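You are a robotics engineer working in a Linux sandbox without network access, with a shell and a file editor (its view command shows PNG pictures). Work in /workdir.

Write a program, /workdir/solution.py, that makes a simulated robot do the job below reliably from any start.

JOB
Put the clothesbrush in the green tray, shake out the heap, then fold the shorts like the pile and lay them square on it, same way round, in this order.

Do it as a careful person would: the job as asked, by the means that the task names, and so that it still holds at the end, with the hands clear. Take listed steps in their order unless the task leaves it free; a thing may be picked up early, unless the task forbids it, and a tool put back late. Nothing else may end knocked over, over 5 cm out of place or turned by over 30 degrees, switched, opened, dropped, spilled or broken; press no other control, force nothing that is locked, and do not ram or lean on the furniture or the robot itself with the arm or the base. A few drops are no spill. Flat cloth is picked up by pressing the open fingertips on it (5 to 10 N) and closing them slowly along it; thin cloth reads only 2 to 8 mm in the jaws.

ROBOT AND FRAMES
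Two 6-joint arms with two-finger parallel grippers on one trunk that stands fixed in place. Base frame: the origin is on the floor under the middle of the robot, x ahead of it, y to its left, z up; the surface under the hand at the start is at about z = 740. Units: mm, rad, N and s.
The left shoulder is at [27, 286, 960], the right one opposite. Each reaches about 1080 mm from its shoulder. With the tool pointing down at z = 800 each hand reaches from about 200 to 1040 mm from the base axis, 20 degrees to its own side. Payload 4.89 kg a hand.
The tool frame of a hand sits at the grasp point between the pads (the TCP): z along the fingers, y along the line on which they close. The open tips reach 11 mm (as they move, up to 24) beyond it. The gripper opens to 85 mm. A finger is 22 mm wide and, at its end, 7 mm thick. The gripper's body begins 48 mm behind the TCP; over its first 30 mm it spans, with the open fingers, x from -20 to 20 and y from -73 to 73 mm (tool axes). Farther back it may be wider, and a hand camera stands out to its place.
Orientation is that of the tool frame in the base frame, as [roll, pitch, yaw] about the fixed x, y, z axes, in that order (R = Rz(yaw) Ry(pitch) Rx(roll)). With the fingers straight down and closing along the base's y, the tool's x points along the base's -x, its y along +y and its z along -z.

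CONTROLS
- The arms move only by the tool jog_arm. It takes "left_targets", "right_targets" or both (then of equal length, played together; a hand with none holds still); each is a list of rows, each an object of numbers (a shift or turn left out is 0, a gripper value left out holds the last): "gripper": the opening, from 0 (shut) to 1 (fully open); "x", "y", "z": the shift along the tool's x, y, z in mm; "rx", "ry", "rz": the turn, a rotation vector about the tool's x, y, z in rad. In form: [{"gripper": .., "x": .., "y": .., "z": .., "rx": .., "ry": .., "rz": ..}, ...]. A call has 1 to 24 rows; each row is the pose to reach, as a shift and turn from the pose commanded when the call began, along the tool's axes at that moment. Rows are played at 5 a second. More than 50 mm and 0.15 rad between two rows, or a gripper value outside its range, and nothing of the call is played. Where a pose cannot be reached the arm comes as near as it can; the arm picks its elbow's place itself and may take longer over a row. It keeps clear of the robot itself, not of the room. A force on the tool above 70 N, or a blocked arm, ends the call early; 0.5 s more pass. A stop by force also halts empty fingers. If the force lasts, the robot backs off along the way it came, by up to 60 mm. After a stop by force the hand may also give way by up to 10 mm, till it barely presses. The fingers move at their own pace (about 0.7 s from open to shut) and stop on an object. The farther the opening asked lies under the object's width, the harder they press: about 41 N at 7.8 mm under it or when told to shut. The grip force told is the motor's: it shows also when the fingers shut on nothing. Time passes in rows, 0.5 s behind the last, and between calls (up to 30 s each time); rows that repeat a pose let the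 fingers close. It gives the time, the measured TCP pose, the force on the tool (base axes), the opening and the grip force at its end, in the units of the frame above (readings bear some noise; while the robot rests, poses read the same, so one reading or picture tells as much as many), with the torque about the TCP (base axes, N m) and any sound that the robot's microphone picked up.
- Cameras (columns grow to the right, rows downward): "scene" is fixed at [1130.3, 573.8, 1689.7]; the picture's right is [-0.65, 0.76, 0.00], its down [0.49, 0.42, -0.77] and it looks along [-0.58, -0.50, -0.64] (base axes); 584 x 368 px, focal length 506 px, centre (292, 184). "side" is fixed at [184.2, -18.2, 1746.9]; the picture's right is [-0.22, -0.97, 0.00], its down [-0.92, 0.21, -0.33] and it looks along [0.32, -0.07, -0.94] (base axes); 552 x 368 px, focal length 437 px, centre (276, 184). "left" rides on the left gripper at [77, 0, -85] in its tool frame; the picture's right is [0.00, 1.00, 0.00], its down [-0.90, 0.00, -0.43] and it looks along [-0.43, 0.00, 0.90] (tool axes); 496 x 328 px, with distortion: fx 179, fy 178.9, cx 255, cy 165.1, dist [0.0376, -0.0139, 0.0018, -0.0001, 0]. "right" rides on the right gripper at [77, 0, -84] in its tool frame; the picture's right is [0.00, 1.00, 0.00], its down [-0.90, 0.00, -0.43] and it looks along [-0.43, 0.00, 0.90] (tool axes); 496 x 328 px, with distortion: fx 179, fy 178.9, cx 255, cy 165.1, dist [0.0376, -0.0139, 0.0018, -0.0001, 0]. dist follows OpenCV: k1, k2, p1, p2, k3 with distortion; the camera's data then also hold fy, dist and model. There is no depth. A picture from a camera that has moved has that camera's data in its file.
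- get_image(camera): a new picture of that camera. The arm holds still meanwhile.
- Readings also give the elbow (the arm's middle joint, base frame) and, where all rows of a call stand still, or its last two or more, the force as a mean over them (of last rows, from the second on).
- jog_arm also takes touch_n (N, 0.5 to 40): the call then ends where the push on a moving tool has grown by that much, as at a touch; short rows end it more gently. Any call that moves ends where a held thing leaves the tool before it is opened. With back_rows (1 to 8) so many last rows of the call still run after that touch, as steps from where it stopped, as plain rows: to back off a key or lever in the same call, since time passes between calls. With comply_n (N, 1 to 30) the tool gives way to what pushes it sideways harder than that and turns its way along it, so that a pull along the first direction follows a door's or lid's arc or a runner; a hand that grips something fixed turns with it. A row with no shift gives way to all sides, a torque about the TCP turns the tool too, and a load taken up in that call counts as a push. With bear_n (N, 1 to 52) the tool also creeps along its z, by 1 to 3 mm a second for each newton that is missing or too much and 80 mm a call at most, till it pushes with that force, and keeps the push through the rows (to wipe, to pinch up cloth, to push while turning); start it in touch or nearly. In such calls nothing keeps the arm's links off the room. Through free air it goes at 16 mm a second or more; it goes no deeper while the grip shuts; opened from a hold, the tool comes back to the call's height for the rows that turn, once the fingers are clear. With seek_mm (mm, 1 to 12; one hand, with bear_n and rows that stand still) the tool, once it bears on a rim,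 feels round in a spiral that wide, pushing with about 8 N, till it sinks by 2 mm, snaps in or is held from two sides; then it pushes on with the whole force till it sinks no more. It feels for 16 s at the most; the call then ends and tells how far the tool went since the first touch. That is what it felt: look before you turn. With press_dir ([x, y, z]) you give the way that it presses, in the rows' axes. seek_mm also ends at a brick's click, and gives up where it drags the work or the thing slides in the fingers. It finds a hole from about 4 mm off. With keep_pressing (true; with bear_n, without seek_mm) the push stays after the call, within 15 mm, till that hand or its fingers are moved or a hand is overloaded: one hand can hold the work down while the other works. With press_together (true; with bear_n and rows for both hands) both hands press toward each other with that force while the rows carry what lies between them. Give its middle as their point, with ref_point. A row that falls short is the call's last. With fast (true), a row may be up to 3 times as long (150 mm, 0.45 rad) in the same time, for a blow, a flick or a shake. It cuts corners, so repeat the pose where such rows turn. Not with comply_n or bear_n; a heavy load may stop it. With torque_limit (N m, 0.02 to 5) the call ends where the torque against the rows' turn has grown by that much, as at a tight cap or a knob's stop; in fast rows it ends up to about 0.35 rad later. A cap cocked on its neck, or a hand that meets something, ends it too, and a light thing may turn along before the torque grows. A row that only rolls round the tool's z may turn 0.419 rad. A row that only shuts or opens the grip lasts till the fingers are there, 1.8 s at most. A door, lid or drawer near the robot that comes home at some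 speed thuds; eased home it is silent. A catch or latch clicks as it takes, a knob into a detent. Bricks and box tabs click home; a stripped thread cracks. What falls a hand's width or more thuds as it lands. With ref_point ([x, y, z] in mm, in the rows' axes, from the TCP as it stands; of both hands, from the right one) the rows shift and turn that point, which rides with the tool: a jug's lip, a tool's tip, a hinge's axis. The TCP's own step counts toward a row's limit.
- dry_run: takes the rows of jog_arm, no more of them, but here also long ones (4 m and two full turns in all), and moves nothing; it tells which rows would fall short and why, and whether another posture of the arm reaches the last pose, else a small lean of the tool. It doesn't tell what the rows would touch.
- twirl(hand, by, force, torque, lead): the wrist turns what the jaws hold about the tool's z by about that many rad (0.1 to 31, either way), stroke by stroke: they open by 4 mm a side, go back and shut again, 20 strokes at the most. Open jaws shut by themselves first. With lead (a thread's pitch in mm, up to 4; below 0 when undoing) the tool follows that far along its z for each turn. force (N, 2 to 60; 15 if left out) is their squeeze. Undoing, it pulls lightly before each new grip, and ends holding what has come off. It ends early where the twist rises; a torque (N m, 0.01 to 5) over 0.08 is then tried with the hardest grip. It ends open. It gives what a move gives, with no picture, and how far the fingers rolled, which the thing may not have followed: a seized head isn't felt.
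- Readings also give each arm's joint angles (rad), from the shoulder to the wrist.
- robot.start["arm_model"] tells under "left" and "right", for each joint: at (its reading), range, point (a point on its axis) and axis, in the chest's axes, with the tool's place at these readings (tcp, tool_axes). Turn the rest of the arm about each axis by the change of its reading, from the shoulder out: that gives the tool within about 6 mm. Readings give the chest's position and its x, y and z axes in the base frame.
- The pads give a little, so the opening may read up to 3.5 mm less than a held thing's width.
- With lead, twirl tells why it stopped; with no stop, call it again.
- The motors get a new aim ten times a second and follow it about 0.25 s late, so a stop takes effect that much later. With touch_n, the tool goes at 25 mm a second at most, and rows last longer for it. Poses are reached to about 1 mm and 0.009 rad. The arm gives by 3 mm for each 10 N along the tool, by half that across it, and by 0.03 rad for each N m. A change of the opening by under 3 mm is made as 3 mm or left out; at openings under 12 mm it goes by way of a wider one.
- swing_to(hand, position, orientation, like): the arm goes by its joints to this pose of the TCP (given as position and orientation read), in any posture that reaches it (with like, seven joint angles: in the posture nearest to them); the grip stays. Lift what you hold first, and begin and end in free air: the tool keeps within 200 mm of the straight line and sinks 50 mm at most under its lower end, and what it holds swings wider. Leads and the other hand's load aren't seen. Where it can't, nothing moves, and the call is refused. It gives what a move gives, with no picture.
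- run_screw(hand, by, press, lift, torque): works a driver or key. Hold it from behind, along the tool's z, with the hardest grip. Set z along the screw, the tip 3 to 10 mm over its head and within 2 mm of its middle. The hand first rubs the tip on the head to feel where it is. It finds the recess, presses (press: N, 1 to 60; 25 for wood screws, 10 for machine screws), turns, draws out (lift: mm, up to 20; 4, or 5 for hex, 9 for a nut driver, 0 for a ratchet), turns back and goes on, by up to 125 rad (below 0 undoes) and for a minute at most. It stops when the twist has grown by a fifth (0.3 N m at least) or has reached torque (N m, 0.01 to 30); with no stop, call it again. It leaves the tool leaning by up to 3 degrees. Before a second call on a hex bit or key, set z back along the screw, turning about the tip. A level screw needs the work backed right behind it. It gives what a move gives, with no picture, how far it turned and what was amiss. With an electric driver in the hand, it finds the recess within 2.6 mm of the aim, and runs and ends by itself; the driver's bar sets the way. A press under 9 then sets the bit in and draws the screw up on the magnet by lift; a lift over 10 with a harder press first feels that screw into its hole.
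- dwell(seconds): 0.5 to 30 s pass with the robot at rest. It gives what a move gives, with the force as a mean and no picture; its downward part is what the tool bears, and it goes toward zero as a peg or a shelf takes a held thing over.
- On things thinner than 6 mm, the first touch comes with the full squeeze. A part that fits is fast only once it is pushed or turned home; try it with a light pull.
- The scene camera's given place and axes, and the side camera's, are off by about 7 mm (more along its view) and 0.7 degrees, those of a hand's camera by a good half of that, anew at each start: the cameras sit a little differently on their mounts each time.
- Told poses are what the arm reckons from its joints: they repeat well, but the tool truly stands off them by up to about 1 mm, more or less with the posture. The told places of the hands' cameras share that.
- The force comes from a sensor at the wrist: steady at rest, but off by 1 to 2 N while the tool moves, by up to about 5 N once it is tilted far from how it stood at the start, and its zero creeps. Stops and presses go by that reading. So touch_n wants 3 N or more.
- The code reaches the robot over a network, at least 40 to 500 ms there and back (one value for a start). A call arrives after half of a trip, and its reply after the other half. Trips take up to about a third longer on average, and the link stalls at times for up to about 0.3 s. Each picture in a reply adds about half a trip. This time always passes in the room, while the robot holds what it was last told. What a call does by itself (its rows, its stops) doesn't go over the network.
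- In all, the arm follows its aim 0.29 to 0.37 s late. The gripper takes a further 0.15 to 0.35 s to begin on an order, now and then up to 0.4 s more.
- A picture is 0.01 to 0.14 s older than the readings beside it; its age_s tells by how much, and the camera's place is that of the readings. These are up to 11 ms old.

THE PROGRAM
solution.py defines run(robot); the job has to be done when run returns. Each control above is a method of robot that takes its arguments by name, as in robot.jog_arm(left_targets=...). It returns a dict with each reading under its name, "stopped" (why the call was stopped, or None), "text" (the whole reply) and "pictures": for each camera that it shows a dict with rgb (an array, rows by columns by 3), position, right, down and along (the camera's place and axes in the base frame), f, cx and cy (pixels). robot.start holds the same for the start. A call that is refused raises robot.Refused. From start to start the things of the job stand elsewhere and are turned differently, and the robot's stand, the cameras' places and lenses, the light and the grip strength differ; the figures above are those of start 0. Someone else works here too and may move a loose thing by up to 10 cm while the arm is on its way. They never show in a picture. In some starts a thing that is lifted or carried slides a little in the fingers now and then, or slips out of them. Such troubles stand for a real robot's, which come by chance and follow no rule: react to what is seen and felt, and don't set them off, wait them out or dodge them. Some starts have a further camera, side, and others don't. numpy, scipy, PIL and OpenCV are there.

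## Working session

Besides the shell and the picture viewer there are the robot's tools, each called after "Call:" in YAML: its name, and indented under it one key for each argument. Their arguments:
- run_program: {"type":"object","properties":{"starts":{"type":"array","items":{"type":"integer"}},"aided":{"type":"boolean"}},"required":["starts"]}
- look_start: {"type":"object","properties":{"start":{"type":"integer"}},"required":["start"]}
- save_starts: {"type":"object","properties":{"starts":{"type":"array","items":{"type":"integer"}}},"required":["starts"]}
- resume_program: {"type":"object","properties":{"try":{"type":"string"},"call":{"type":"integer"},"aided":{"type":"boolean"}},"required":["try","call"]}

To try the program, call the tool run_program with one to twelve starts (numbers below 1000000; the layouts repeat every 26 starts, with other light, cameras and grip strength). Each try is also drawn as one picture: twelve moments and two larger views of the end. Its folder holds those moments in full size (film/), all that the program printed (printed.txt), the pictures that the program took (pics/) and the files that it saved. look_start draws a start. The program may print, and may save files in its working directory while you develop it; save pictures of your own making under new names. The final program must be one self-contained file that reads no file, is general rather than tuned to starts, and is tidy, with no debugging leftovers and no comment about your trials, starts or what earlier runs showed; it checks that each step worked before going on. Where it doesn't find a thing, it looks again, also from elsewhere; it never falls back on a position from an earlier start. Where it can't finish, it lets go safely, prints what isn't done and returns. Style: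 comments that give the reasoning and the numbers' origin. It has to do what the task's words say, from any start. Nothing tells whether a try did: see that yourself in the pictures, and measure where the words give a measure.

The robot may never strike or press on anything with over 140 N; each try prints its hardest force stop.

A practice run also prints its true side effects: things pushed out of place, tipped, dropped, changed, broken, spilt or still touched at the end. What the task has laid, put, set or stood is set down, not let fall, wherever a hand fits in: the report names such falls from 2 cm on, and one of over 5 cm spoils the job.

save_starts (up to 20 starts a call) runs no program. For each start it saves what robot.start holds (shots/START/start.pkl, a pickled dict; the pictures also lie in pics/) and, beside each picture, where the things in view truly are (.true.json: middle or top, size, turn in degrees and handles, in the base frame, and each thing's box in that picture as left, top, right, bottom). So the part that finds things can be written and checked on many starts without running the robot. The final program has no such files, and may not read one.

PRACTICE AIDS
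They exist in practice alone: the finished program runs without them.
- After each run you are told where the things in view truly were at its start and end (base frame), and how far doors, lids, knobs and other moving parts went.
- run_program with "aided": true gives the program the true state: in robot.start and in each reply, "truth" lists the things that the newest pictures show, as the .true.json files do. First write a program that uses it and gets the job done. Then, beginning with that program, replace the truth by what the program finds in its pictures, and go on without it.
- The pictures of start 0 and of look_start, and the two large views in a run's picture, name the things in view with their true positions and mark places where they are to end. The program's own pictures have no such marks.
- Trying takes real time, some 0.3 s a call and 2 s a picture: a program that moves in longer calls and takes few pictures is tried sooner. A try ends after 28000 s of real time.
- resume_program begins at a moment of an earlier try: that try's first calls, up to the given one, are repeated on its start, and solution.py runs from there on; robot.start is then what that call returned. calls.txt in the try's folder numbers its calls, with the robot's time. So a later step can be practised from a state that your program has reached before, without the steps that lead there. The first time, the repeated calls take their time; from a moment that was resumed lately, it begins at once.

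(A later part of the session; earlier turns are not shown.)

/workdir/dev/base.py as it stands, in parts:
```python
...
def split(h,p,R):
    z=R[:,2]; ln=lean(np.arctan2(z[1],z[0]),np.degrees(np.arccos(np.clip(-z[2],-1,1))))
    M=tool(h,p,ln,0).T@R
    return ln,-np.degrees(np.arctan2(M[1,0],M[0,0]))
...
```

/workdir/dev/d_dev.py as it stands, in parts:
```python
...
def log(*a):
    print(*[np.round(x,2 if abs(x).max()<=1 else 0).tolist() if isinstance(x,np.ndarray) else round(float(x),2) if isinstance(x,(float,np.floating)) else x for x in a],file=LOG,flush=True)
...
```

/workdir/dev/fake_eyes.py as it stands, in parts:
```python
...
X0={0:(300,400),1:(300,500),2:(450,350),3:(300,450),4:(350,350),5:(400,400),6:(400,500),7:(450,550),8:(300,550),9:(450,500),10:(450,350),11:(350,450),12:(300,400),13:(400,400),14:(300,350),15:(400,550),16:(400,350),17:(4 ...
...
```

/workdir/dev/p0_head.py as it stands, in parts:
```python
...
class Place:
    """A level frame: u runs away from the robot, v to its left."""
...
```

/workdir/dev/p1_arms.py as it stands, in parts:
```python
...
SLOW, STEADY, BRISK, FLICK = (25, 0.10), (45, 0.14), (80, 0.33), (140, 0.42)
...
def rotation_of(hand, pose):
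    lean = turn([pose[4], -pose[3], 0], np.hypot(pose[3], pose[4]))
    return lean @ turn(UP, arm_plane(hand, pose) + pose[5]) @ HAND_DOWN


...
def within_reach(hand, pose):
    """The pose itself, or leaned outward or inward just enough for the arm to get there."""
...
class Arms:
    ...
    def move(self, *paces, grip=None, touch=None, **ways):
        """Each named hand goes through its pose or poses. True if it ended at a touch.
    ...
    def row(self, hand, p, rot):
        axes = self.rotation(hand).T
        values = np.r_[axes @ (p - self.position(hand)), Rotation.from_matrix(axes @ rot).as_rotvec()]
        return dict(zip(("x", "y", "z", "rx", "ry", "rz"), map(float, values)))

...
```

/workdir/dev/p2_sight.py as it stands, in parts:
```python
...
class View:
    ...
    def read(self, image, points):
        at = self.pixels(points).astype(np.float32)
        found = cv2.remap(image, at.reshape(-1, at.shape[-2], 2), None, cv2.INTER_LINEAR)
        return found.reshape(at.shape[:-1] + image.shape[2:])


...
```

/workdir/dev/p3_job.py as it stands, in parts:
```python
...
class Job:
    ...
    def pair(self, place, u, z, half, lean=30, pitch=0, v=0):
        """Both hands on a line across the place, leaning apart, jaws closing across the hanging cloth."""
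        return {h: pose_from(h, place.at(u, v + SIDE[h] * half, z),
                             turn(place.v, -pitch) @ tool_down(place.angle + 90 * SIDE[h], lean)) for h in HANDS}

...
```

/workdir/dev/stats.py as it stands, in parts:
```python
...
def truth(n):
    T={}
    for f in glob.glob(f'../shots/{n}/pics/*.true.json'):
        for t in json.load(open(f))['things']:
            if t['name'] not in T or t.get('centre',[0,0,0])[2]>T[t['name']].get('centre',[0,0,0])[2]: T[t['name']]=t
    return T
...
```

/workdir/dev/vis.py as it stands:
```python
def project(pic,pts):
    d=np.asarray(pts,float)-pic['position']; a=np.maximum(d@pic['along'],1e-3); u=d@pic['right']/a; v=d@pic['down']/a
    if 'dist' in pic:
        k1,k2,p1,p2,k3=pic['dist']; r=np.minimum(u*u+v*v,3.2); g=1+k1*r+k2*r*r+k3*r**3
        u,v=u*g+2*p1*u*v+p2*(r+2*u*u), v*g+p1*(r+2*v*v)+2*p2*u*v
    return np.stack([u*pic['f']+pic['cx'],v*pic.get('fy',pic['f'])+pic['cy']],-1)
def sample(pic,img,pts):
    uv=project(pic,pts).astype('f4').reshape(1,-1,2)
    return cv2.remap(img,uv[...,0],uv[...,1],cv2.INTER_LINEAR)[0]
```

```bash
cd /workdir/dev; for f in d_dev.py d_var.py d_res.py build.sh res.sh lr.sh lg.sh; do echo "#### $f"; cat $f; done
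```

```text
#### d_dev.py

import time
LOG=open('log.txt','w'); T0=time.time(); LAST={}; VAR={}
def log(*a):
    print(*[np.round(x,2 if abs(x).max()<=1 else 0).tolist() if isinstance(x,np.ndarray) else round(float(x),2) if isinstance(x,(float,np.floating)) else x for x in a],file=LOG,flush=True)
def say(job,m):
    n=job.arms.now; log(m,'t=%.0f wall=%.0f'%(n['t'],time.time()-T0),*[(h[0],[round(x) for x in n[h+'_position']],n[h+'_contact_force'],n[h+'_finger_gap']) for h in HANDS])
def truth(job,name='blue work shorts',place=None):
    T=LAST.get('truth') or []
    for t in T if isinstance(T,list) else T['things']:
        if t['name']==name:
            if 'own_corners' not in t: log('   TRUE',name,t['centre'],t['yaw']); return True
            C=np.array(t['own_corners']+[t['neck']])
            if place: C=np.c_[place.local(C),C[:,2]]
            log('   TRUE',C,'open',t['lies_open'],'top',t['top_z']); return True
def spy(job,m,place=None):
    say(job,m)
    for c in ('scene','side'):
        if c in job.robot.start['pictures'] or c=='scene':
            job.robot.get_image(camera=c)
            if truth(job,place=place): break
class Tap:
    def __init__(s,r): s.r=r; s.start=r.start; s.Refused=r.Refused
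    def get_image(s,**k):
        r=s.r.get_image(**k); LAST['truth']=r.get('truth'); return r
    def jog_arm(s,**k):
        r=s.r.jog_arm(**k)
        for l in r['text'].split('\n'):
            if 'out of reach' in l: log('!!',l[:220])
        if 'bear_n' in k and VAR.get('text'): log(r['text'][:900])
        if r['stopped']: log('stopped:',r['stopped'][:110])
        return r
    def __getattr__(s,n): return getattr(s.r,n)
def start_dev(job):
    job.robot=job.arms.robot=Tap(job.robot); k=variant(job.robot)
    VAR.update(variants(k),k=k); log('variant',k)
def low(job):
    T=LAST.get('truth') or []
    for t in T if isinstance(T,list) else T['things']:
        if 'own_corners' in t:
            C=np.array(t['own_corners']); i=C[:,2].argmin(); return 'true %d %s'%(i,C[i].tolist())
def restore(job,line):
    import re
    x=[float(v) for v in re.findall(r'-?\d+\.?\d*',line)]
    job.pile=Place(x[0:2],x[3]); job.table=Place(x[5:7],x[8]); job.left_edge=x[9]; job.strip=(175+job.left_edge)/2
#### d_var.py
def variants(k):
    return dict(v0=(215,240)[k%2], single=[(20,14,60),(30,14,50)][k//2%2], length=(400,430,450)[k%3], bite=(40,52)[k//6%2], pitch=(30,45)[k//3%2],
                bite2=(44,60)[k%2], pitch2=(30,45)[k//2%2],
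                path=[[(-215,330,0),(-215,190,.5),(-120,150,.7),(0,90,1),(100,40,1),(118,30,1)],[(-137,300,0),(-120,250,.3),(-60,185,.6),(30,100,1),(100,45,1),(118,30,1)]][k//4%2])
def script(job):
    job.tidy_brush(job.survey())
    job.find_hem_corners()
    lane = job.lay_by_hems()
    corners, waist = job.waist_corners(lane, job.look_at("left", lane.at(280, 0, TABLE_Z), 560))
    lane = job.spread(corners, waist)
    view = job.look_at("left", lane.at(240, 0, TABLE_Z), 520)
    corners, waist = job.waist_corners(lane, view)
    near = job.fold_lengthwise(waist, view)
    job.stack(*job.find_half(near))
    job.look_at("right", job.pile.at(0, 0, PILE_Z), 420)
    truth(job, place=job.pile); spy(job, 'end', job.pile)
#### d_res.py
def variants(k):
    return dict(v0=(215,240)[k%2], single=[(20,14,60),(30,14,50)][k//2%2], length=(400,430,450)[k%3], bite=(40,52)[k//6%2], pitch=(30,45)[k//3%2],
                bite2=(44,60)[k%2], pitch2=(30,45)[k//2%2],
                path=[[(-215,330,0),(-215,190,.5),(-120,150,.7),(0,90,1),(100,40,1),(118,30,1)],[(-137,300,0),(-120,250,.3),(-60,185,.6),(30,100,1),(100,45,1),(118,30,1)]][k//4%2])
def script(job):
    job.tidy_brush(job.survey())
    job.find_hem_corners()
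    lane = job.lay_by_hems()
    corners, waist = job.waist_corners(lane, job.look_at("left", lane.at(280, 0, TABLE_Z), 560))
    lane = job.spread(corners, waist)
    view = job.look_at("left", lane.at(240, 0, TABLE_Z), 520)
    corners, waist = job.waist_corners(lane, view)
    near = job.fold_lengthwise(waist, view)
    job.stack(*job.find_half(near))
    job.look_at("right", job.pile.at(0, 0, PILE_Z), 420)
    truth(job, place=job.pile); spy(job, 'end', job.pile)

def variant(r):
    import os
    for k in range(100):
        try: os.mkdir('/tmp/var_e%d'%k); return k
        except FileExistsError: pass
def script(job):
    VAR.update(pitch2=40,bear=10,lean2=8,pull2=2,bite2=70,rows=5,path=[(-200,320,0),(-200,200,.5),(-120,150,.7),(0,90,1),(90,40,1),(108,28,1)])
    VAR.update([dict(bite2=85),dict(bite2=60,path=[(-150,290,0.3),(-120,245,.5),(-60,180,.7),(30,100,1),(90,45,1),(114,28,1)])][VAR['k']])
    restore(job,'pile [548.0, -209.0, 0.0] 0.7 0.78 table [342.0, -209.0, 0.0] -0.34 554.0')
    job.look("left")
    near=Place(job.table.at(330,265),job.table.angle+90)
    job.stack(*job.find_half(near))
    job.look_at("right", job.pile.at(0, 0, PILE_Z), 420)
    truth(job, place=job.pile); job.robot.get_image(camera='scene')
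#### build.sh
#!/bin/bash
# usage: build.sh starts...   (dev build)
cd /workdir/dev
(cat p0_head.py p1_arms.py p2_sight.py p3_job.py d_dev.py d_var.py; python3 key.py "$@") > ../solution.py
python3 -m py_compile ../solution.py
#### res.sh
#!/bin/bash
cd /workdir/dev
cat p0_head.py p1_arms.py p2_sight.py p3_job.py d_dev.py d_res.py > ../solution.py
python3 -m py_compile ../solution.py
#### lr.sh
#!/bin/bash
# lr.sh folder... : whole log, compact
for r in "$@"; do echo "== $r"; grep -v '^ *[~^]*$\|^  File\|^    [a-z*]\|^      ' /workdir/runs/$r/log.txt | sed -e 's/\.0\b//g' -e "s/[(),']//g" -e 's/ wall=[0-9]*//' | cut -c1-200; done
#### lg.sh
#!/bin/bash
# lg.sh RUN pattern starts...
r=$1; p=$2; shift; shift
for s in "$@"; do echo "== $s"; grep -E "$p" /workdir/runs/${r}_start$s/log.txt | sed -e 's/\.0\b//g' -e "s/[(),']//g" -e 's/  */ /g' -e 's/ wall=[0-9]*//' -E -e 's/\] \[[-0-9. ]*\] ([0-9.]+)/] \1/g' | cut -c1-170; done
```

Call:
resume_program:
  try: "022_start4"
  call: 99
  aided: true

```text
start 4: the program ran to its end; ended at 226 s after 18 calls; force stops 0; side effects: none; picture: runs/023_start4/film.png
truly, at the start (base frame, mm): clothesbrush middle [763.0, -146.0, 757.0], turned 81.0 degrees; brush tray top [510.0, -471.0, 744.0], turned 77.0 degrees; blue work shorts middle [600.0, 239.0, 742.0], its own corners (two of the hem, then the upper outer ends) [[805.0, 23.0, 742.0], [808.0, 33.0, 748.0], [354.0, 226.0, 751.0], [353.0, 222.0, 744.0]], the middle of its top edge [386.0, 391.0, 691.0], 50% lying open; folded blue shorts middle [549.0, -209.0, 773.0], turned 91.0 degrees; green tray middle [510.0, -471.0, 751.0], turned 77.0 degrees; folded blue shorts middle [556.0, -207.0, 757.0], turned 89.0 degrees; plywood board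 middle [545.0, -215.0, 744.0], turned 90.0 degrees
truly, at the end (base frame, mm): clothesbrush middle [511.0, -470.0, 761.0], turned -12.0 degrees; brush tray top [510.0, -471.0, 744.0], turned 77.0 degrees; blue work shorts middle [540.0, -225.0, 789.0], its own corners (two of the hem, then the upper outer ends) [[479.0, -59.0, 775.0], [466.0, -59.0, 777.0], [379.0, -180.0, 773.0], [393.0, -172.0, 787.0]], the middle of its top edge [389.0, -365.0, 794.0], 31% lying open; folded blue shorts middle [549.0, -209.0, 773.0], turned 91.0 degrees; folded blue shorts middle [556.0, -207.0, 757.0], turned 89.0 degrees; plywood board middle [545.0, -215.0, 744.0], turned 90.0 degrees
```

Call:
resume_program:
  try: "022_start4"
  call: 99
  aided: true

```text
start 4: the program ran to its end; ended at 224 s after 17 calls; force stops 0; side effects: none; picture: runs/024_start4/film.png
truly, at the start (base frame, mm): clothesbrush middle [763.0, -146.0, 757.0], turned 81.0 degrees; brush tray top [510.0, -471.0, 744.0], turned 77.0 degrees; blue work shorts middle [600.0, 239.0, 742.0], its own corners (two of the hem, then the upper outer ends) [[805.0, 23.0, 742.0], [808.0, 33.0, 748.0], [354.0, 226.0, 751.0], [353.0, 222.0, 744.0]], the middle of its top edge [386.0, 391.0, 691.0], 50% lying open; folded blue shorts middle [549.0, -209.0, 773.0], turned 91.0 degrees; green tray middle [510.0, -471.0, 751.0], turned 77.0 degrees; folded blue shorts middle [556.0, -207.0, 757.0], turned 89.0 degrees; plywood board middle [545.0, -215.0, 744.0], turned 90.0 degrees
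truly, at the end (base frame, mm): clothesbrush middle [511.0, -470.0, 761.0], turned -12.0 degrees; brush tray top [510.0, -471.0, 744.0], turned 77.0 degrees; blue work shorts middle [541.0, -226.0, 789.0], its own corners (two of the hem, then the upper outer ends) [[475.0, -65.0, 782.0], [469.0, -61.0, 786.0], [383.0, -171.0, 777.0], [395.0, -161.0, 784.0]], the middle of its top edge [382.0, -354.0, 792.0], 31% lying open; folded blue shorts middle [549.0, -209.0, 773.0], turned 91.0 degrees; folded blue shorts middle [556.0, -207.0, 757.0], turned 89.0 degrees; plywood board middle [545.0, -215.0, 744.0], turned 90.0 degrees
```

```bash
cd /workdir/dev; ./lr.sh 023_start4 024_start4; cat seq.py; python3 seq.py 023_start4:-3,o-2,-1 024_start4:-3,o-2,-1
```

```text
== 023_start4
variant 0
half [182 182 181 181 184 187 187 190 190 193 192 192 177] crease -7.17 sides -1.47 271.68
   TRUE [[186 295 746] [187 297 742] [-272 193 794] [-270 190 804] [-289 2 791]] open 0.49 top 810
pinched left t=202 l [422 47 769] [-0.6 1.3 9.7] 12.9 r [660 44 774] [-0.2 0.3 0.3] 85.1
pinched right t=207 l [421 47 769] [-0.4 1.3 9.4] 12.9 r [662 44 768] [-1.1 0.1 11.7] 8.7
tight 2 253 t=210 l [414 47 777] [2.6 0 -0.8] 12 r [667 43 774] [-5.1 -0.5 2.8] 6
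lifted t=211 l [414 47 887] [1.8 0.2 -1.1] 12 r [668 42 883] [-2.9 -0.2 -1.1] 6
swung t=215 l [486 -94 1121] [0.4 -0.8 -1.3] 8.5 r [490 -346 1121] [0.2 1.5 -1.6] 6
crease hold t=215 l [486 -94 1121] [0.4 -0.8 -1.3] 8.5 r [490 -346 1121] [0.2 1.5 -1.6] 6
   TRUE [[-9 135 937] [-53 152 918] [-66 34 838] [-103 34 854] [-82 -151 847]] open 0.07 top 1127
laid on pile t=220 l [656 -93 810] [0.5 -2.8 2.1] 8.5 r [657 -345 810] [-3.3 0.8 3.5] 6.4
   TRUE [[-67 151 775] [-80 151 777] [-169 31 773] [-155 39 787] [-161 -154 794]] open 0.31 top 808
== 024_start4
variant 1
half [182 182 181 184 184 187 187 190 190 193 192 195 177] crease -7.16 sides -1.47 271.68
   TRUE [[186 295 746] [187 297 742] [-272 193 794] [-270 190 804] [-289 2 791]] open 0.49 top 810
pinched left t=201 l [422 47 769] [-0.5 -0.2 9.7] 7.6 r [660 45 775] [-0.6 0.1 0] 60
pinched right t=206 l [422 47 769] [-0.5 -0.4 9] 7.6 r [660 46 768] [-0.4 -0.8 9.7] 8.7
tight 1 246 t=208 l [418 48 777] [2.4 0.2 0] 7.1 r [664 45 775] [-3.9 -0.4 0.3] 7.1
lifted t=209 l [416 48 887] [1.9 0.1 -1.4] 7.1 r [663 45 884] [-3.2 -0.3 -1.7] 6.9
swung t=213 l [486 -102 1121] [-0.2 -1.4 -0.9] 6.9 r [490 -347 1121] [0 2 -1.6] 6.4
crease hold t=213 l [486 -102 1121] [-0.2 -1.4 -0.9] 6.9 r [490 -347 1121] [0 2 -1.6] 6.4
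   TRUE [[-44 144 924] [-63 147 918] [-68 40 835] [-97 44 849] [-90 -143 834]] open 0.07 top 1122
laid on pile t=216 l [661 -99 811] [0 -3.1 3.1] 7.1 r [663 -345 811] [-2.7 0.6 1.5] 6.9
   TRUE [[-71 145 782] [-77 149 786] [-165 40 777] [-152 50 784] [-168 -143 792]] open 0.31 top 806
import sys,os,glob
from tools import *
# seq.py folder[:i,j]... raw pictures (not 000), negative indices allowed; prefix o = ortho
ims=[]; H=int(os.environ.get('H',330))
for a in sys.argv[1:]:
    n=a.split(':')[0]; d=f'../runs/{n}/pics/'
    fs=[f for f in sorted(glob.glob(d+'*.png')) if '/000_' not in f]
    for i in a.split(':')[1].split(',') if ':' in a else map(str,range(len(fs))):
        k=int(i.lstrip('o'))
        if not -len(fs)<=k<len(fs): continue
        f=fs[k]; p=load(f)
        if i[0]=='o':
            R=float(os.environ.get('R',300)); al=p['along']-.3*p['down']; c=p['position']+al*(745-p['position'][2])/al[2]
            im=og(p,float(os.environ.get('Z',750)),c[0]-R,c[0]+R,c[1]-R,c[1]+R,2*R/H)
        else: im=cv2.imread(f)
        im=np.uint8(255*(im/255.)**.8); cv2.putText(im,n.replace('_start',' s')+' '+os.path.basename(f)[:-4],(5,im.shape[0]-8),0,.5,(0,0,255),1); ims.append(im)
sheet(ims,int(os.environ.get('C',4)),'../v/a.png',h=H)
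```

View /workdir/v/a.png

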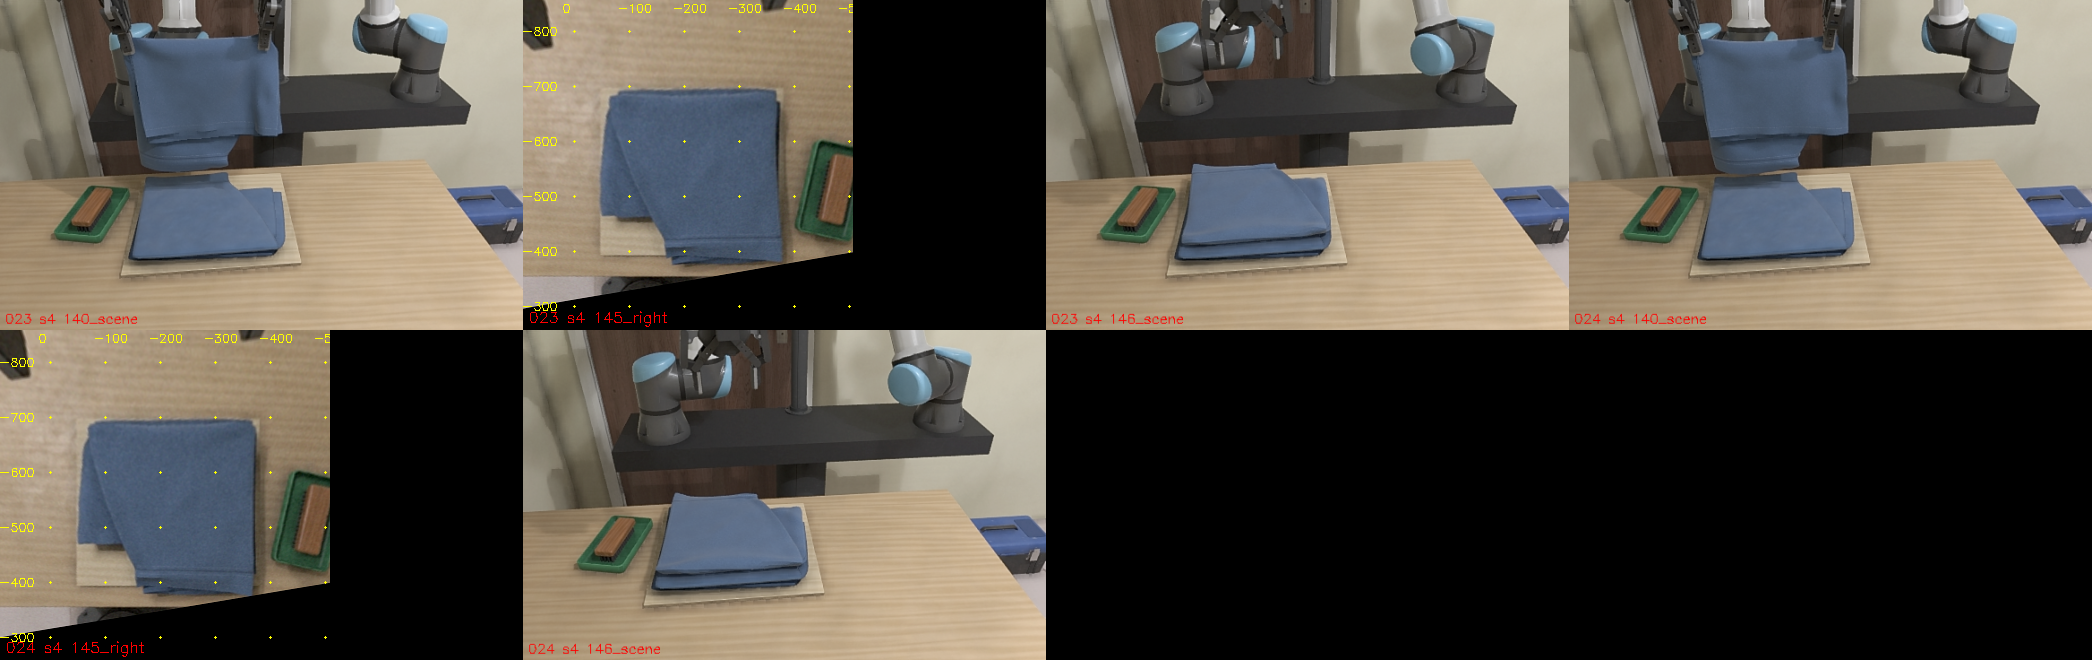

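```bash
cd /workdir/dev; ls ../runs/023_start4/pics ../runs/022_start4/pics | head -60; Z=795 R=220 H=660 C=2 python3 seq.py 023_start4:o-2 024_start4:o-2
```

```text
../runs/022_start4/pics:
096_left.json
096_left.png
097_left.json
097_left.png
118_scene.json
118_scene.png
119_side.json
119_side.png
125_left.json
125_left.png

../runs/023_start4/pics:
126_left.json
126_left.png
127_left.json
127_left.png
129_left.json
129_left.png
140_scene.json
140_scene.png
145_right.json
145_right.png
146_scene.json
146_scene.png
```

View /workdir/v/a.png

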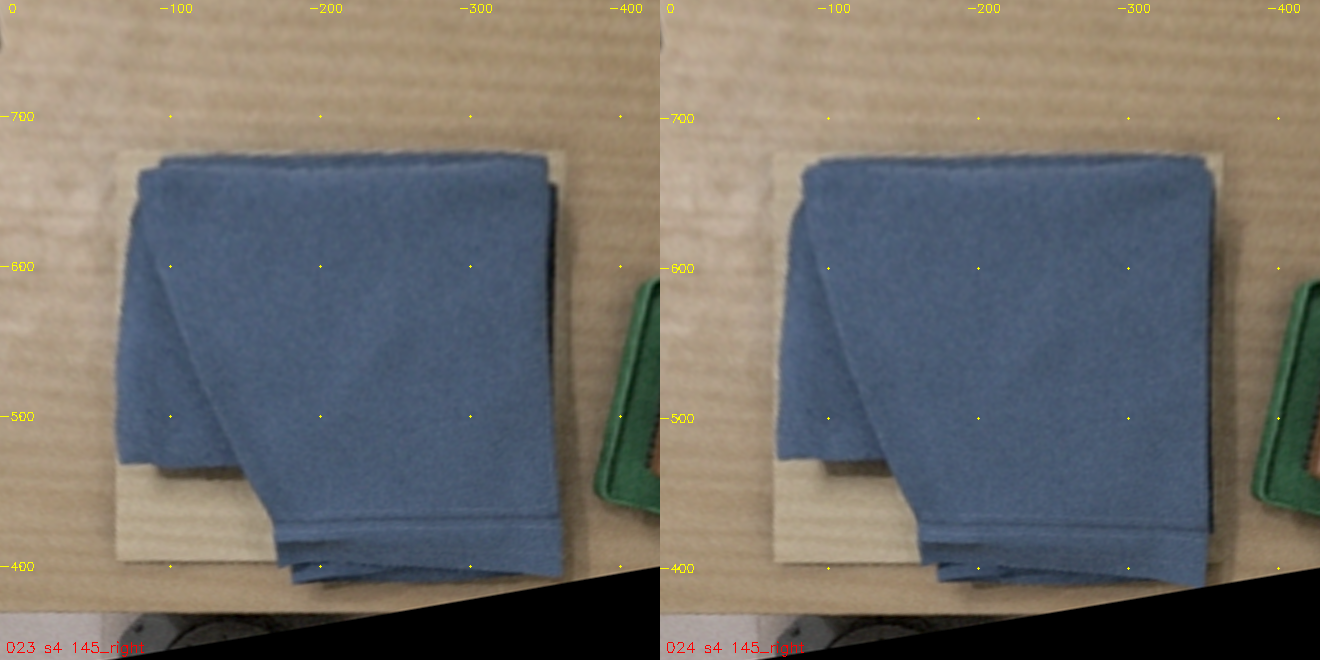

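```bash
cd /workdir/dev; for s in 13 17 7 0; do ls ../runs/013_start$s/pics/*.png | grep -v /000 | xargs -n1 basename | tr '\n' ' ' | sed 's/.png//g'; echo; done
```

```text
002_left 003_right 006_right 008_right 014_right 021_right 023_left 031_right 033_right 034_right 036_right 039_right 048_left 051_left 052_left 054_left 056_left 067_scene 073_left 083_scene 089_left 
002_left 003_right 006_right 008_right 014_right 021_right 024_left 031_right 033_right 034_right 036_right 039_right 045_right 048_right 049_right 051_right 053_right 060_right 063_right 064_right 066_right 069_right 078_left 080_left 081_left 082_left 084_left 085_left 086_left 088_left 090_left 101_scene 107_left 117_scene 124_left 
002_left 003_right 006_right 008_right 014_right 021_right 024_left 031_right 034_right 035_right 037_right 040_right 050_left 052_left 053_left 054_left 055_left 058_left 060_left 071_scene 077_left 
002_left 003_right 006_right 008_right 014_right 021_right 024_left 031_right 033_right 034_right 037_right 039_right 049_left 051_left 052_left 053_left 054_left 055_left 056_left 059_left 061_left 072_scene 078_left 088_scene 094_left 
```

```bash
cd /workdir/dev; C=4 H=320 python3 seq.py 013_start13:-4,-3,-2,-1 013_start17:-4,-3,-2,-1 013_start0:-4,-3 013_start7:-2,-1
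```

```text
(no output)
```

View /workdir/v/a.png

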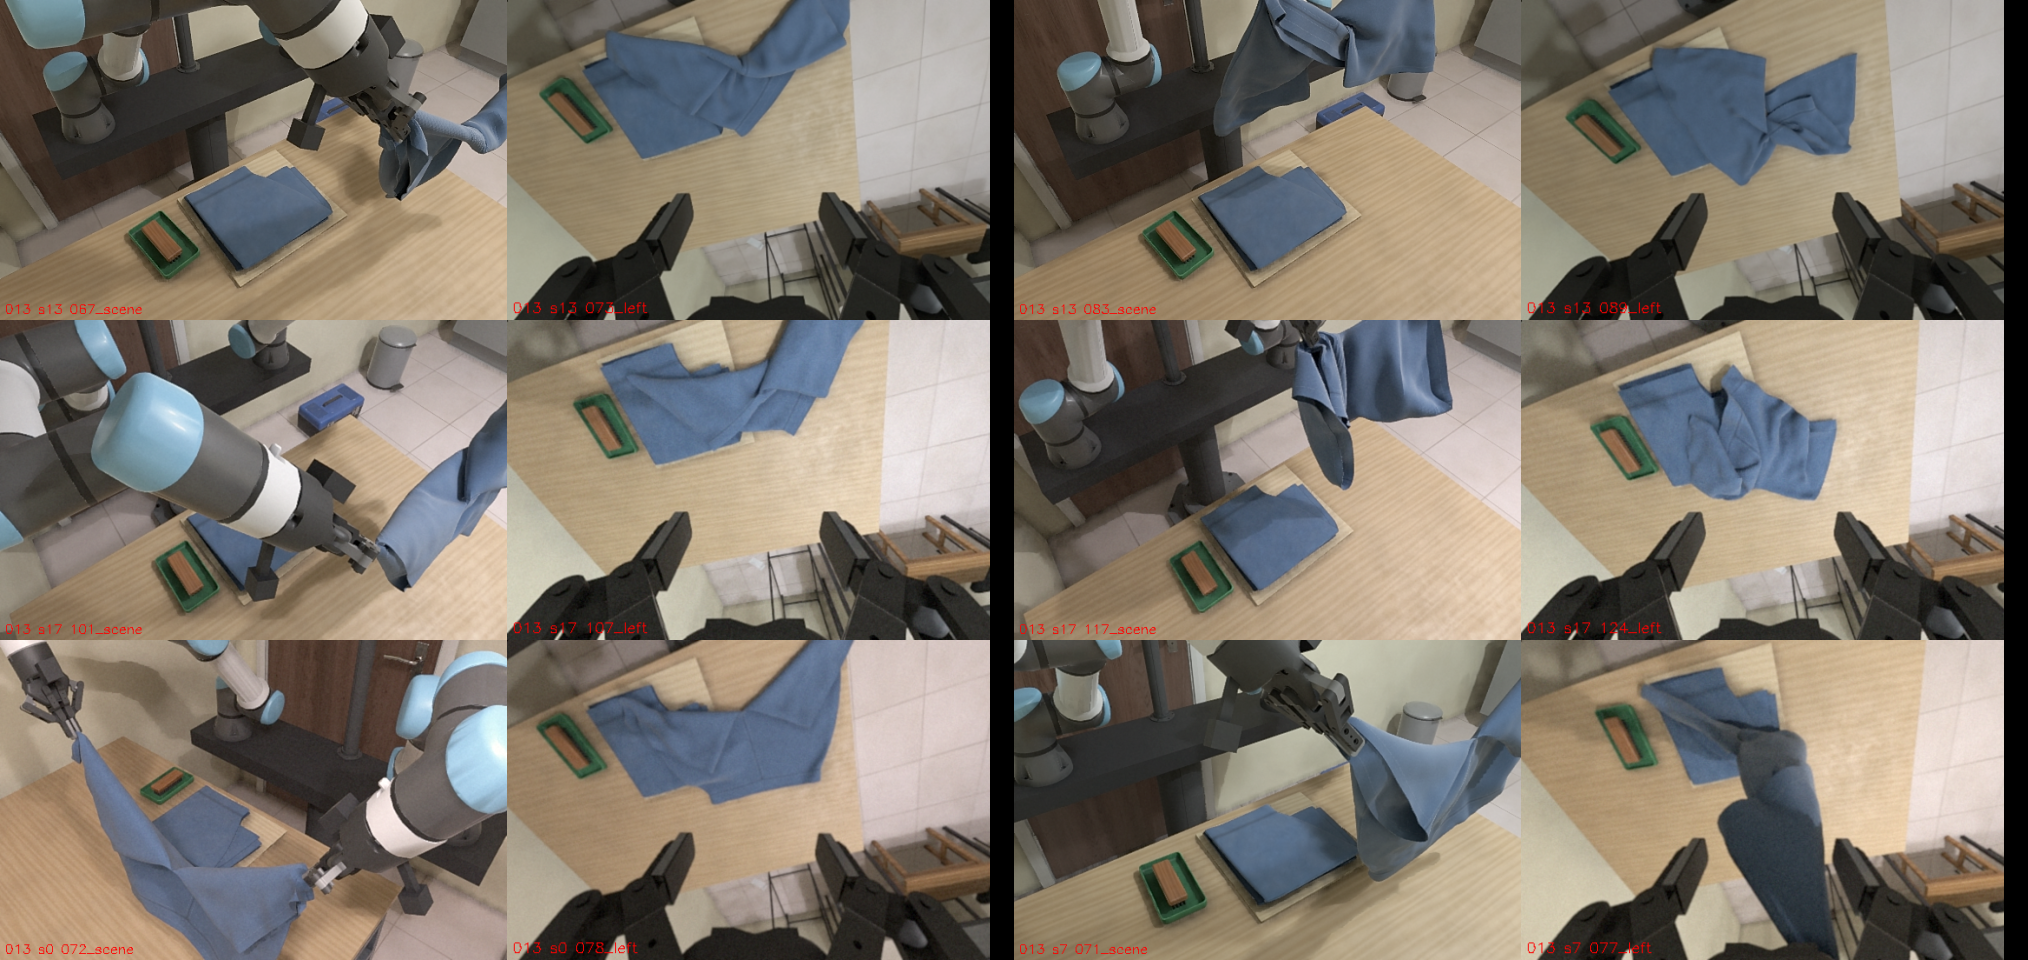

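```bash
cd /workdir/dev; cat > d_dry.py <<'EOF'
def variants(k): return {}
def variant(r): return 0
def script(job):
    a=job.arms
    a.move(BRISK, **job.pair(Place([350,100],0),0,1250,160,25,-20))
    first=True
    for pitch in (-35,-15):
      for z in (1080,980,870,):
        log('pitch',pitch,'z',z)
        for x in (220,240,260,280):
            line=''
            for y in range(140,461,40):
                q=within_reach('left',job.pair(Place([x,y-160],0),0,z,160,25,pitch)['left'])
                r=job.robot.dry_run(left_targets=[a.row('left',q[:3],rotation_of('left',q))])
                t=r['text']
                if first or (x,y,z,pitch)==(220,420,870,-35): log(t[:600]); first=False
                line+=' X' if 'body' in t or 'itself' in t else ' ?' if 'short' in t else ' .'
            log(x,line)
EOF
cat p0_head.py p1_arms.py p2_sight.py p3_job.py d_dev.py d_dry.py > ../solution.py; cat fake.py | head -80; cat key.py
```

```text
"""Kinematic stand-in for the robot: draws flat polygons, to catch crashes and reach/clearance faults offline."""
import sys,pickle,json,glob,traceback,os
from stats import truth as true_of
os.makedirs('/tmp/fake',exist_ok=True)
src=open('../solution.py').read()
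TR={n:true_of(n) for n in range(26)}
os.chdir('/tmp/fake'); exec(src)
sys.path.insert(0,'/workdir/dev'); from kin import Chain
class Fake:
    class Refused(Exception): pass
    def __init__(s,n):
        s.start=pickle.load(open(f'/workdir/shots/{n}/start.pkl','rb')); s.now=dict(s.start); s.T=TR[n]; s.minroom=1e9; s.rowsn=0; s.low=1e9
        s.ch={h:Chain(s.start,h) for h in HANDS}; s.q={h:np.array(s.start[h+'_joint angles'])[s.ch[h].idx] for h in HANDS}; s.bad=[]
    def jog_arm(s,**k):
        n=dict(s.now); lim=(150,.45) if k.get('fast') else (50,.15); P={}
        for h in HANDS:
            if h+'_targets' not in k: continue
            p=np.array(n[h+'_position']); R=Rotation.from_euler('xyz',n[h+'_orientation']).as_matrix(); last=(np.zeros(3),Rotation.identity()); P[h]=[]
            assert 1<=len(k[h+'_targets'])<=24
            for r in k[h+'_targets']:
                d=np.array([r.get(c,0) for c in 'xyz']); w=Rotation.from_rotvec([r.get('r'+c,0) for c in 'xyz'])
                if np.linalg.norm(d-last[0])>lim[0] or (last[1].inv()*w).magnitude()>lim[1]: s.bad.append(('ROW',h,np.linalg.norm(d-last[0]).round(),round((last[1].inv()*w).magnitude(),2),(p+R@d).round()))
                last=d,w
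                if 'gripper' in r: n[h+'_finger_gap']=max(85*r['gripper'],3)
                s.q[h],e=s.ch[h].ik(p+R@d,R@w.as_matrix(),s.q[h])
                if e>.01: s.bad.append(('IK',h,(p+R@d).round(),np.degrees(s.q[h]).round()))
                P[h].append(body(h,p+R@d,R@w.as_matrix(),n[h+'_finger_gap']))
            n[h+'_position']=(p+R@d-(8*UP if 'bear_n' in k else 0)).tolist(); n[h+'_orientation']=Rotation.from_matrix(R@w.as_matrix()).as_euler('xyz').tolist()
            m=len(k[h+'_targets'])
        A=Arms(s); A.now=s.now
        for i in range(m):
            b=[P[h][i] if h in P else A.body(h) for h in HANDS]; r=room_between(*b)
            if r<s.minroom: s.minroom=r; s.where=[x[-1,:3].round() for x in b]
        n['t']+=.2*m+.8; n['stopped']=None; n['text']=''; s.now=n; return n
    def get_image(s,camera): return {'pictures':{camera:None}}
if __name__=='__main__':
  exec(open('/workdir/dev/fake_eyes.py').read())
  for n in map(int,sys.argv[1:]) if len(sys.argv)>1 else range(26):
    r=Fake(n); CUR['r']=r; CUR['n']=n; CUR['k']=0
    variant=lambda r:n
    try: run(r); e=''
    except Exception as x: e=traceback.format_exc().split('\n'); e=[l.strip()[-60:] for l in e if ', in ' in l][2:]+e[-2:]
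    print(n,'t=%.0f room=%.0f'%(r.now['t'],r.minroom),r.where,r.bad[:3],e)
import sys,pickle
print('VARIANT={'+','.join('%r:%d'%(tuple(pickle.load(open(f'/workdir/shots/{s}/start.pkl','rb'))['pictures']['left']['position'].tolist()+pickle.load(open(f'/workdir/shots/{s}/start.pkl','rb'))['pictures']['scene']['position'].tolist()),k) for k,s in enumerate(sys.argv[1:]))+'}')
print("def variant(robot): return VARIANT.get(tuple(robot.start['pictures']['left']['position'].tolist()+robot.start['pictures']['scene']['position'].tolist()),-1)")
```

Call:
run_program:
  starts: [4]
  aided: true

```text
start 4: the program ran to its end; ended at 29 s after 217 calls; force stops 0; side effects: none; picture: runs/025_start4/film.png
truly, at the start (base frame, mm): clothesbrush middle [763.0, -146.0, 757.0], turned 81.0 degrees; brush tray top [510.0, -471.0, 744.0], turned 77.0 degrees; blue work shorts middle [600.0, 239.0, 742.0], its own corners (two of the hem, then the upper outer ends) [[805.0, 23.0, 742.0], [808.0, 33.0, 748.0], [354.0, 226.0, 751.0], [353.0, 222.0, 744.0]], the middle of its top edge [386.0, 391.0, 691.0], 50% lying open; folded blue shorts middle [549.0, -209.0, 773.0], turned 91.0 degrees; green tray middle [510.0, -471.0, 751.0], turned 77.0 degrees; folded blue shorts middle [556.0, -207.0, 757.0], turned 89.0 degrees; plywood board middle [545.0, -215.0, 744.0], turned 90.0 degrees
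truly, at the end (base frame, mm): clothesbrush middle [763.0, -146.0, 757.0], turned 81.0 degrees; brush tray top [510.0, -471.0, 744.0], turned 77.0 degrees; blue work shorts middle [600.0, 239.0, 742.0], its own corners (two of the hem, then the upper outer ends) [[805.0, 23.0, 742.0], [808.0, 33.0, 748.0], [354.0, 226.0, 751.0], [353.0, 222.0, 744.0]], the middle of its top edge [386.0, 391.0, 691.0], 50% lying open
```

```bash
cd /workdir/dev; cat ../runs/025_start4/log.txt; cat fake_eyes.py; python3 - <<'EOF'
from stats import truth
import numpy as np
for n in range(26):
    T=truth(n)
    p=[t for t in T if t['name']=='folded blue shorts'] if isinstance(T,list) else T
    print(n, {k:(np.round(v['centre']).tolist(),round(v.get('yaw',0))) for k,v in T.items()} if isinstance(T,dict) else [(t['name'][:9],np.round(t['centre'][:2]).tolist(),t.get('yaw')) for t in T if t['name'] in('plywood board','green tray','clothesbrush')])
EOF
```

```text
variant 0
pitch -35 z 1080
every row is in reach
220  . . . . . . . . .
240  . . . . . . . . .
260  . . . . . . . . .
280  . . . . . . . . .
pitch -35 z 980
220  . . . . X X X . .
240  . . . . . . . . .
260  . . . . . . . . .
280  . . . . . . . . .
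pitch -35 z 870
left hand would fall short: row 1 (row 1: the arm would meet the robot's body; short by 99.0 mm and 0.052 rad; another posture of the arm reaches the last pose)
220  . . . X X X X X .
240  . . . . . X X . .
260  . . . . . . . . .
280  . . . . . . . . .
pitch -15 z 1080
220  . . . . . . . . .
240  . . . . . . . . .
260  . . . . . . . . .
280  . . . . . . . . .
pitch -15 z 980
220  . . . . . X X . .
240  . . . . . . X . .
260  . . . . . . . . .
280  . . . . . . . . .
pitch -15 z 870
220  . . . . X X X X X
240  . . . . . X X X .
260  . . . . . . . . .
280  . . . . . . . . .
CUR={}
X0={0:(300,400),1:(300,500),2:(450,350),3:(300,450),4:(350,350),5:(400,400),6:(400,500),7:(450,550),8:(300,550),9:(450,500),10:(450,350),11:(350,450),12:(300,400),13:(400,400),14:(300,350),15:(400,550),16:(400,350),17:(450,500),19:(300,400),20:(450,400),21:(350,450),22:(350,400),23:(400,400),24:(300,350),25:(300,500)}
Job.look=lambda s,h:None
def find(views,kind,outline,z,near,*a):
    if outline is HALF: return Place(near,a[1][6]),.8
    import inspect
    T=CUR['r'].T; t=T.get({'cloth':'folded blue shorts','tray':'green tray','brush':'clothesbrush'}[kind],{'centre':[860,-300],'yaw':130})
    if kind=='brush' and a[0]==150: t=dict(T['green tray']); t['yaw']-=90
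    return Place(t['centre'],t['yaw']-(0 if kind=='brush' else 90)),.8
contrast=lambda *a:1
Job.leg_gap=lambda s,view,waist,length:(waist.at(-length,0,TABLE_Z),40+20*(CUR['n']%2))
def find_table(views,pile):
    if CUR['n']==18: return Place(pile.at(-180,0),42),520.
    x,y=X0[CUR['n']]; return Place([x,pile.origin[1]],0),y-pile.origin[1]
def cloth_patch(views,near,radius,z,allowed):
    import inspect; f=inspect.stack()[1]; job=f.frame.f_locals['self']; L=f.frame.f_locals
    def poly(place,o):
        g=place.at(*np.mgrid[-700:700:3,-700:700:3],z); return g[inside(np.array(o,float),place.local(g))]
    if f.function=='pick_up_heap': return poly(Place(job.table.at(300,job.strip),job.table.angle),[(-150,-100),(100,-100),(170,0),(100,100),(-150,100)])
    if f.function=='find_second_corner': return poly(Place(L['land'],bearing(L['way'])),[(30,0),(130,-70),(300,-70),(300,70),(130,70)])
    if f.function=='waist_corners': return poly(Place(L['lane'].at(465,0),L['lane'].angle),[(0,-195),(0,195),(-45,195),(-300,295),(-300,-295),(-45,-195)])
    return poly(Place(L['near'].at(0,150),L['near'].angle),HALF)

def lowest_tip(views,place,depths,heights):
    if len(depths)>1: CUR['k']+=1
    rng=np.random.default_rng(CUR['n']*10+CUR['k']); k=CUR['k']-(len(depths)>1)
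    return np.r_[HIGH[:2]+rng.uniform(-70,70,2),HIGH[2]-(rng.uniform(330,700) if k==0 else 710)]
Fake.dwell=lambda s,seconds:s.now
_log=log
def log(*a):
    if isinstance(a[0],str) and a[0].startswith('Traceback'): print([l.split(', in ')[1] for l in a[0].split('\n') if ', in ' in l][2:],a[0].split('\n')[-2])Traceback (most recent call last):
  File "<stdin>", line 6, in <module>
KeyError: 'centre'
```

```bash
cd /workdir/dev; python3 - <<'EOF'
from stats import truth
import numpy as np
exec(open('fake_eyes.py').read().split('Job.look')[0])
for n in range(26):
    T=truth(n); p=T['folded blue shorts']; c=np.array(p['centre'][:2]); x0,y0=X0.get(n,(0,0))
    f=lambda k:(np.round(np.array(T[k]['centre'][:2])-[x0,c[1]]).astype(int).tolist(),round(T[k]['yaw'])) if k in T else None
    print(n,'x0',x0,'pile y',round(c[1]),'left',round(y0-c[1]),'pile',f('folded blue shorts'),'board',f('plywood board'),'tray',f('green tray'),'brush',f('clothesbrush'))
EOF
```

```text
0 x0 300 pile y -135 left 535 pile ([181, 0], 90) board ([178, -5], 89) tray ([111, -279], 93) brush ([415, 52], 73)
1 x0 300 pile y -60 left 560 pile ([196, 0], 90) board ([192, -6], 88) tray ([136, -260], 92) brush ([410, 70], 92)
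2 x0 450 pile y -182 left 532 pile ([191, 0], 88) board ([187, -5], 86) tray ([167, -281], 87) brush ([413, 52], 89)
3 x0 300 pile y -93 left 543 pile ([190, 0], 88) board ([186, -5], 87) tray ([112, -270], 81) brush ([413, -13], 91)
4 x0 350 pile y -209 left 559 pile ([199, 0], 91) board ([195, -6], 90) tray ([160, -262], 77) brush ([413, 63], 81)
5 x0 400 pile y -93 left 493 pile ([189, 0], 94) board ([185, -6], 93) tray ([193, -256], 85) brush ([412, 42], 104)
6 x0 400 pile y -6 left 506 pile ([197, 0], 97) board ([193, -5], 96) tray ([143, -299], 78) brush ([414, -33], 83)
7 x0 450 pile y 12 left 538 pile ([198, 0], 90) board ([194, -6], 89) tray ([159, -291], 86) brush ([407, 14], 89)
8 x0 300 pile y 55 left 495 pile ([173, 0], 91) board ([169, -6], 90) tray ([141, -278], 74) brush ([416, 45], 78)
9 x0 450 pile y -42 left 542 pile ([197, 0], 91) board ([193, -6], 90) tray ([183, -285], 115) brush ([413, 49], 87)
10 x0 450 pile y -191 left 541 pile ([191, 0], 94) board ([187, -5], 93) tray ([139, -272], 78) brush ([405, -23], 94)
11 x0 350 pile y -103 left 553 pile ([195, 0], 95) board ([192, -5], 94) tray ([167, -301], 76) brush ([430, 93], 115)
12 x0 300 pile y -133 left 533 pile ([188, 0], 95) board ([184, -6], 94) tray ([110, -293], 89) brush ([413, 64], 98)
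13 x0 400 pile y -140 left 540 pile ([187, 0], 91) board ([183, -5], 90) tray ([139, -265], 99) brush ([413, 60], 92)
14 x0 300 pile y -197 left 547 pile ([193, 0], 87) board ([189, -6], 86) tray ([147, -288], 76) brush ([412, 78], 95)
15 x0 400 pile y -1 left 551 pile ([189, 0], 94) board ([186, -6], 92) tray ([162, -306], 119) brush ([397, -5], 95)
16 x0 400 pile y -196 left 546 pile ([189, 0], 94) board ([185, -5], 93) tray ([139, -299], 78) brush ([416, 57], 100)
17 x0 450 pile y -61 left 561 pile ([176, 0], 92) board ([172, -5], 91) tray ([179, -244], 90) brush ([411, 76], 68)
18 x0 0 pile y -79 left 79 pile ([695, 0], 132) board ([695, -7], 131) tray None brush ([836, 188], 124)
19 x0 300 pile y -150 left 550 pile ([178, 0], 90) board ([174, -5], 89) tray ([141, -300], 84) brush ([399, 35], 79)
20 x0 450 pile y -118 left 518 pile ([191, 0], 89) board ([187, -5], 88) tray ([188, -339], 127) brush ([408, 12], 95)
21 x0 350 pile y -98 left 548 pile ([180, 0], 90) board ([176, -6], 89) tray ([106, -263], 90) brush ([404, 88], 93)
22 x0 350 pile y -120 left 520 pile ([197, 0], 85) board ([192, -5], 84) tray ([189, -282], 72) brush ([418, 15], 90)
23 x0 400 pile y -109 left 509 pile ([188, 0], 90) board ([184, -5], 89) tray ([155, -293], 65) brush ([430, 8], 94)
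24 x0 300 pile y -198 left 548 pile ([190, 0], 94) board ([186, -6], 93) tray ([122, -277], 98) brush ([398, 84], 90)
25 x0 300 pile y -15 left 515 pile ([195, 0], 95) board ([192, -6], 94) tray ([192, -323], 101) brush ([416, 60], 112)
```

```bash
cd /workdir/dev
cat tools.py | head -40; Z=748 R=330 H=660 C=3 python3 seq.py 023_start4:o2 022_start4:o1 013_start5:o-1
```

```text
import json, numpy as np, cv2, glob, os
from sheet2 import ortho
def load(f):
    f=f[:-4] if f.endswith('.png') else f
    p={k:(np.array(v) if isinstance(v,list) else v) for k,v in json.load(open(f+'.json')).items()}
    p['rgb']=cv2.imread(f+'.png')[:,:,::-1].copy(); return p
def grid(im,x1,y1,s,step=100):
    im=im.copy()
    for x in range(int(x1//step*step),int(x1-im.shape[0]*s),-step):
        r=int((x1-x)/s); cv2.line(im,(0,r),(8,r),(0,255,255),1); cv2.putText(im,str(x),(10,r+4),0,.4,(0,255,255))
        for y in range(int(y1//step*step),int(y1-im.shape[1]*s),-step):
            cv2.circle(im,(int((y1-y)/s),r),1,(0,255,255),-1)
    for y in range(int(y1//step*step),int(y1-im.shape[1]*s),-step):
        c=int((y1-y)/s); cv2.putText(im,str(y),(c-12,12),0,.4,(0,255,255))
    return im
def og(p,z,x0,x1,y0,y1,s,step=100): return grid(ortho(p,z,float(x0),x1,float(y0),y1,s),x1,y1,s,step)
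def sheet(ims,cols,out,h=None):
    ims=[cv2.imread(i) if isinstance(i,str) else i for i in ims]
    if h: ims=[cv2.resize(i,(int(i.shape[1]*h/i.shape[0]),h),interpolation=cv2.INTER_AREA if h<i.shape[0] else cv2.INTER_CUBIC) for i in ims]
    H=max(i.shape[0] for i in ims); W=max(i.shape[1] for i in ims); rows=-(-len(ims)//cols)
    o=np.zeros((rows*H,cols*W,3),np.uint8)
    for k,i in enumerate(ims): o[k//cols*H:k//cols*H+i.shape[0],k%cols*W:k%cols*W+i.shape[1]]=i
    cv2.imwrite(out,o)
```

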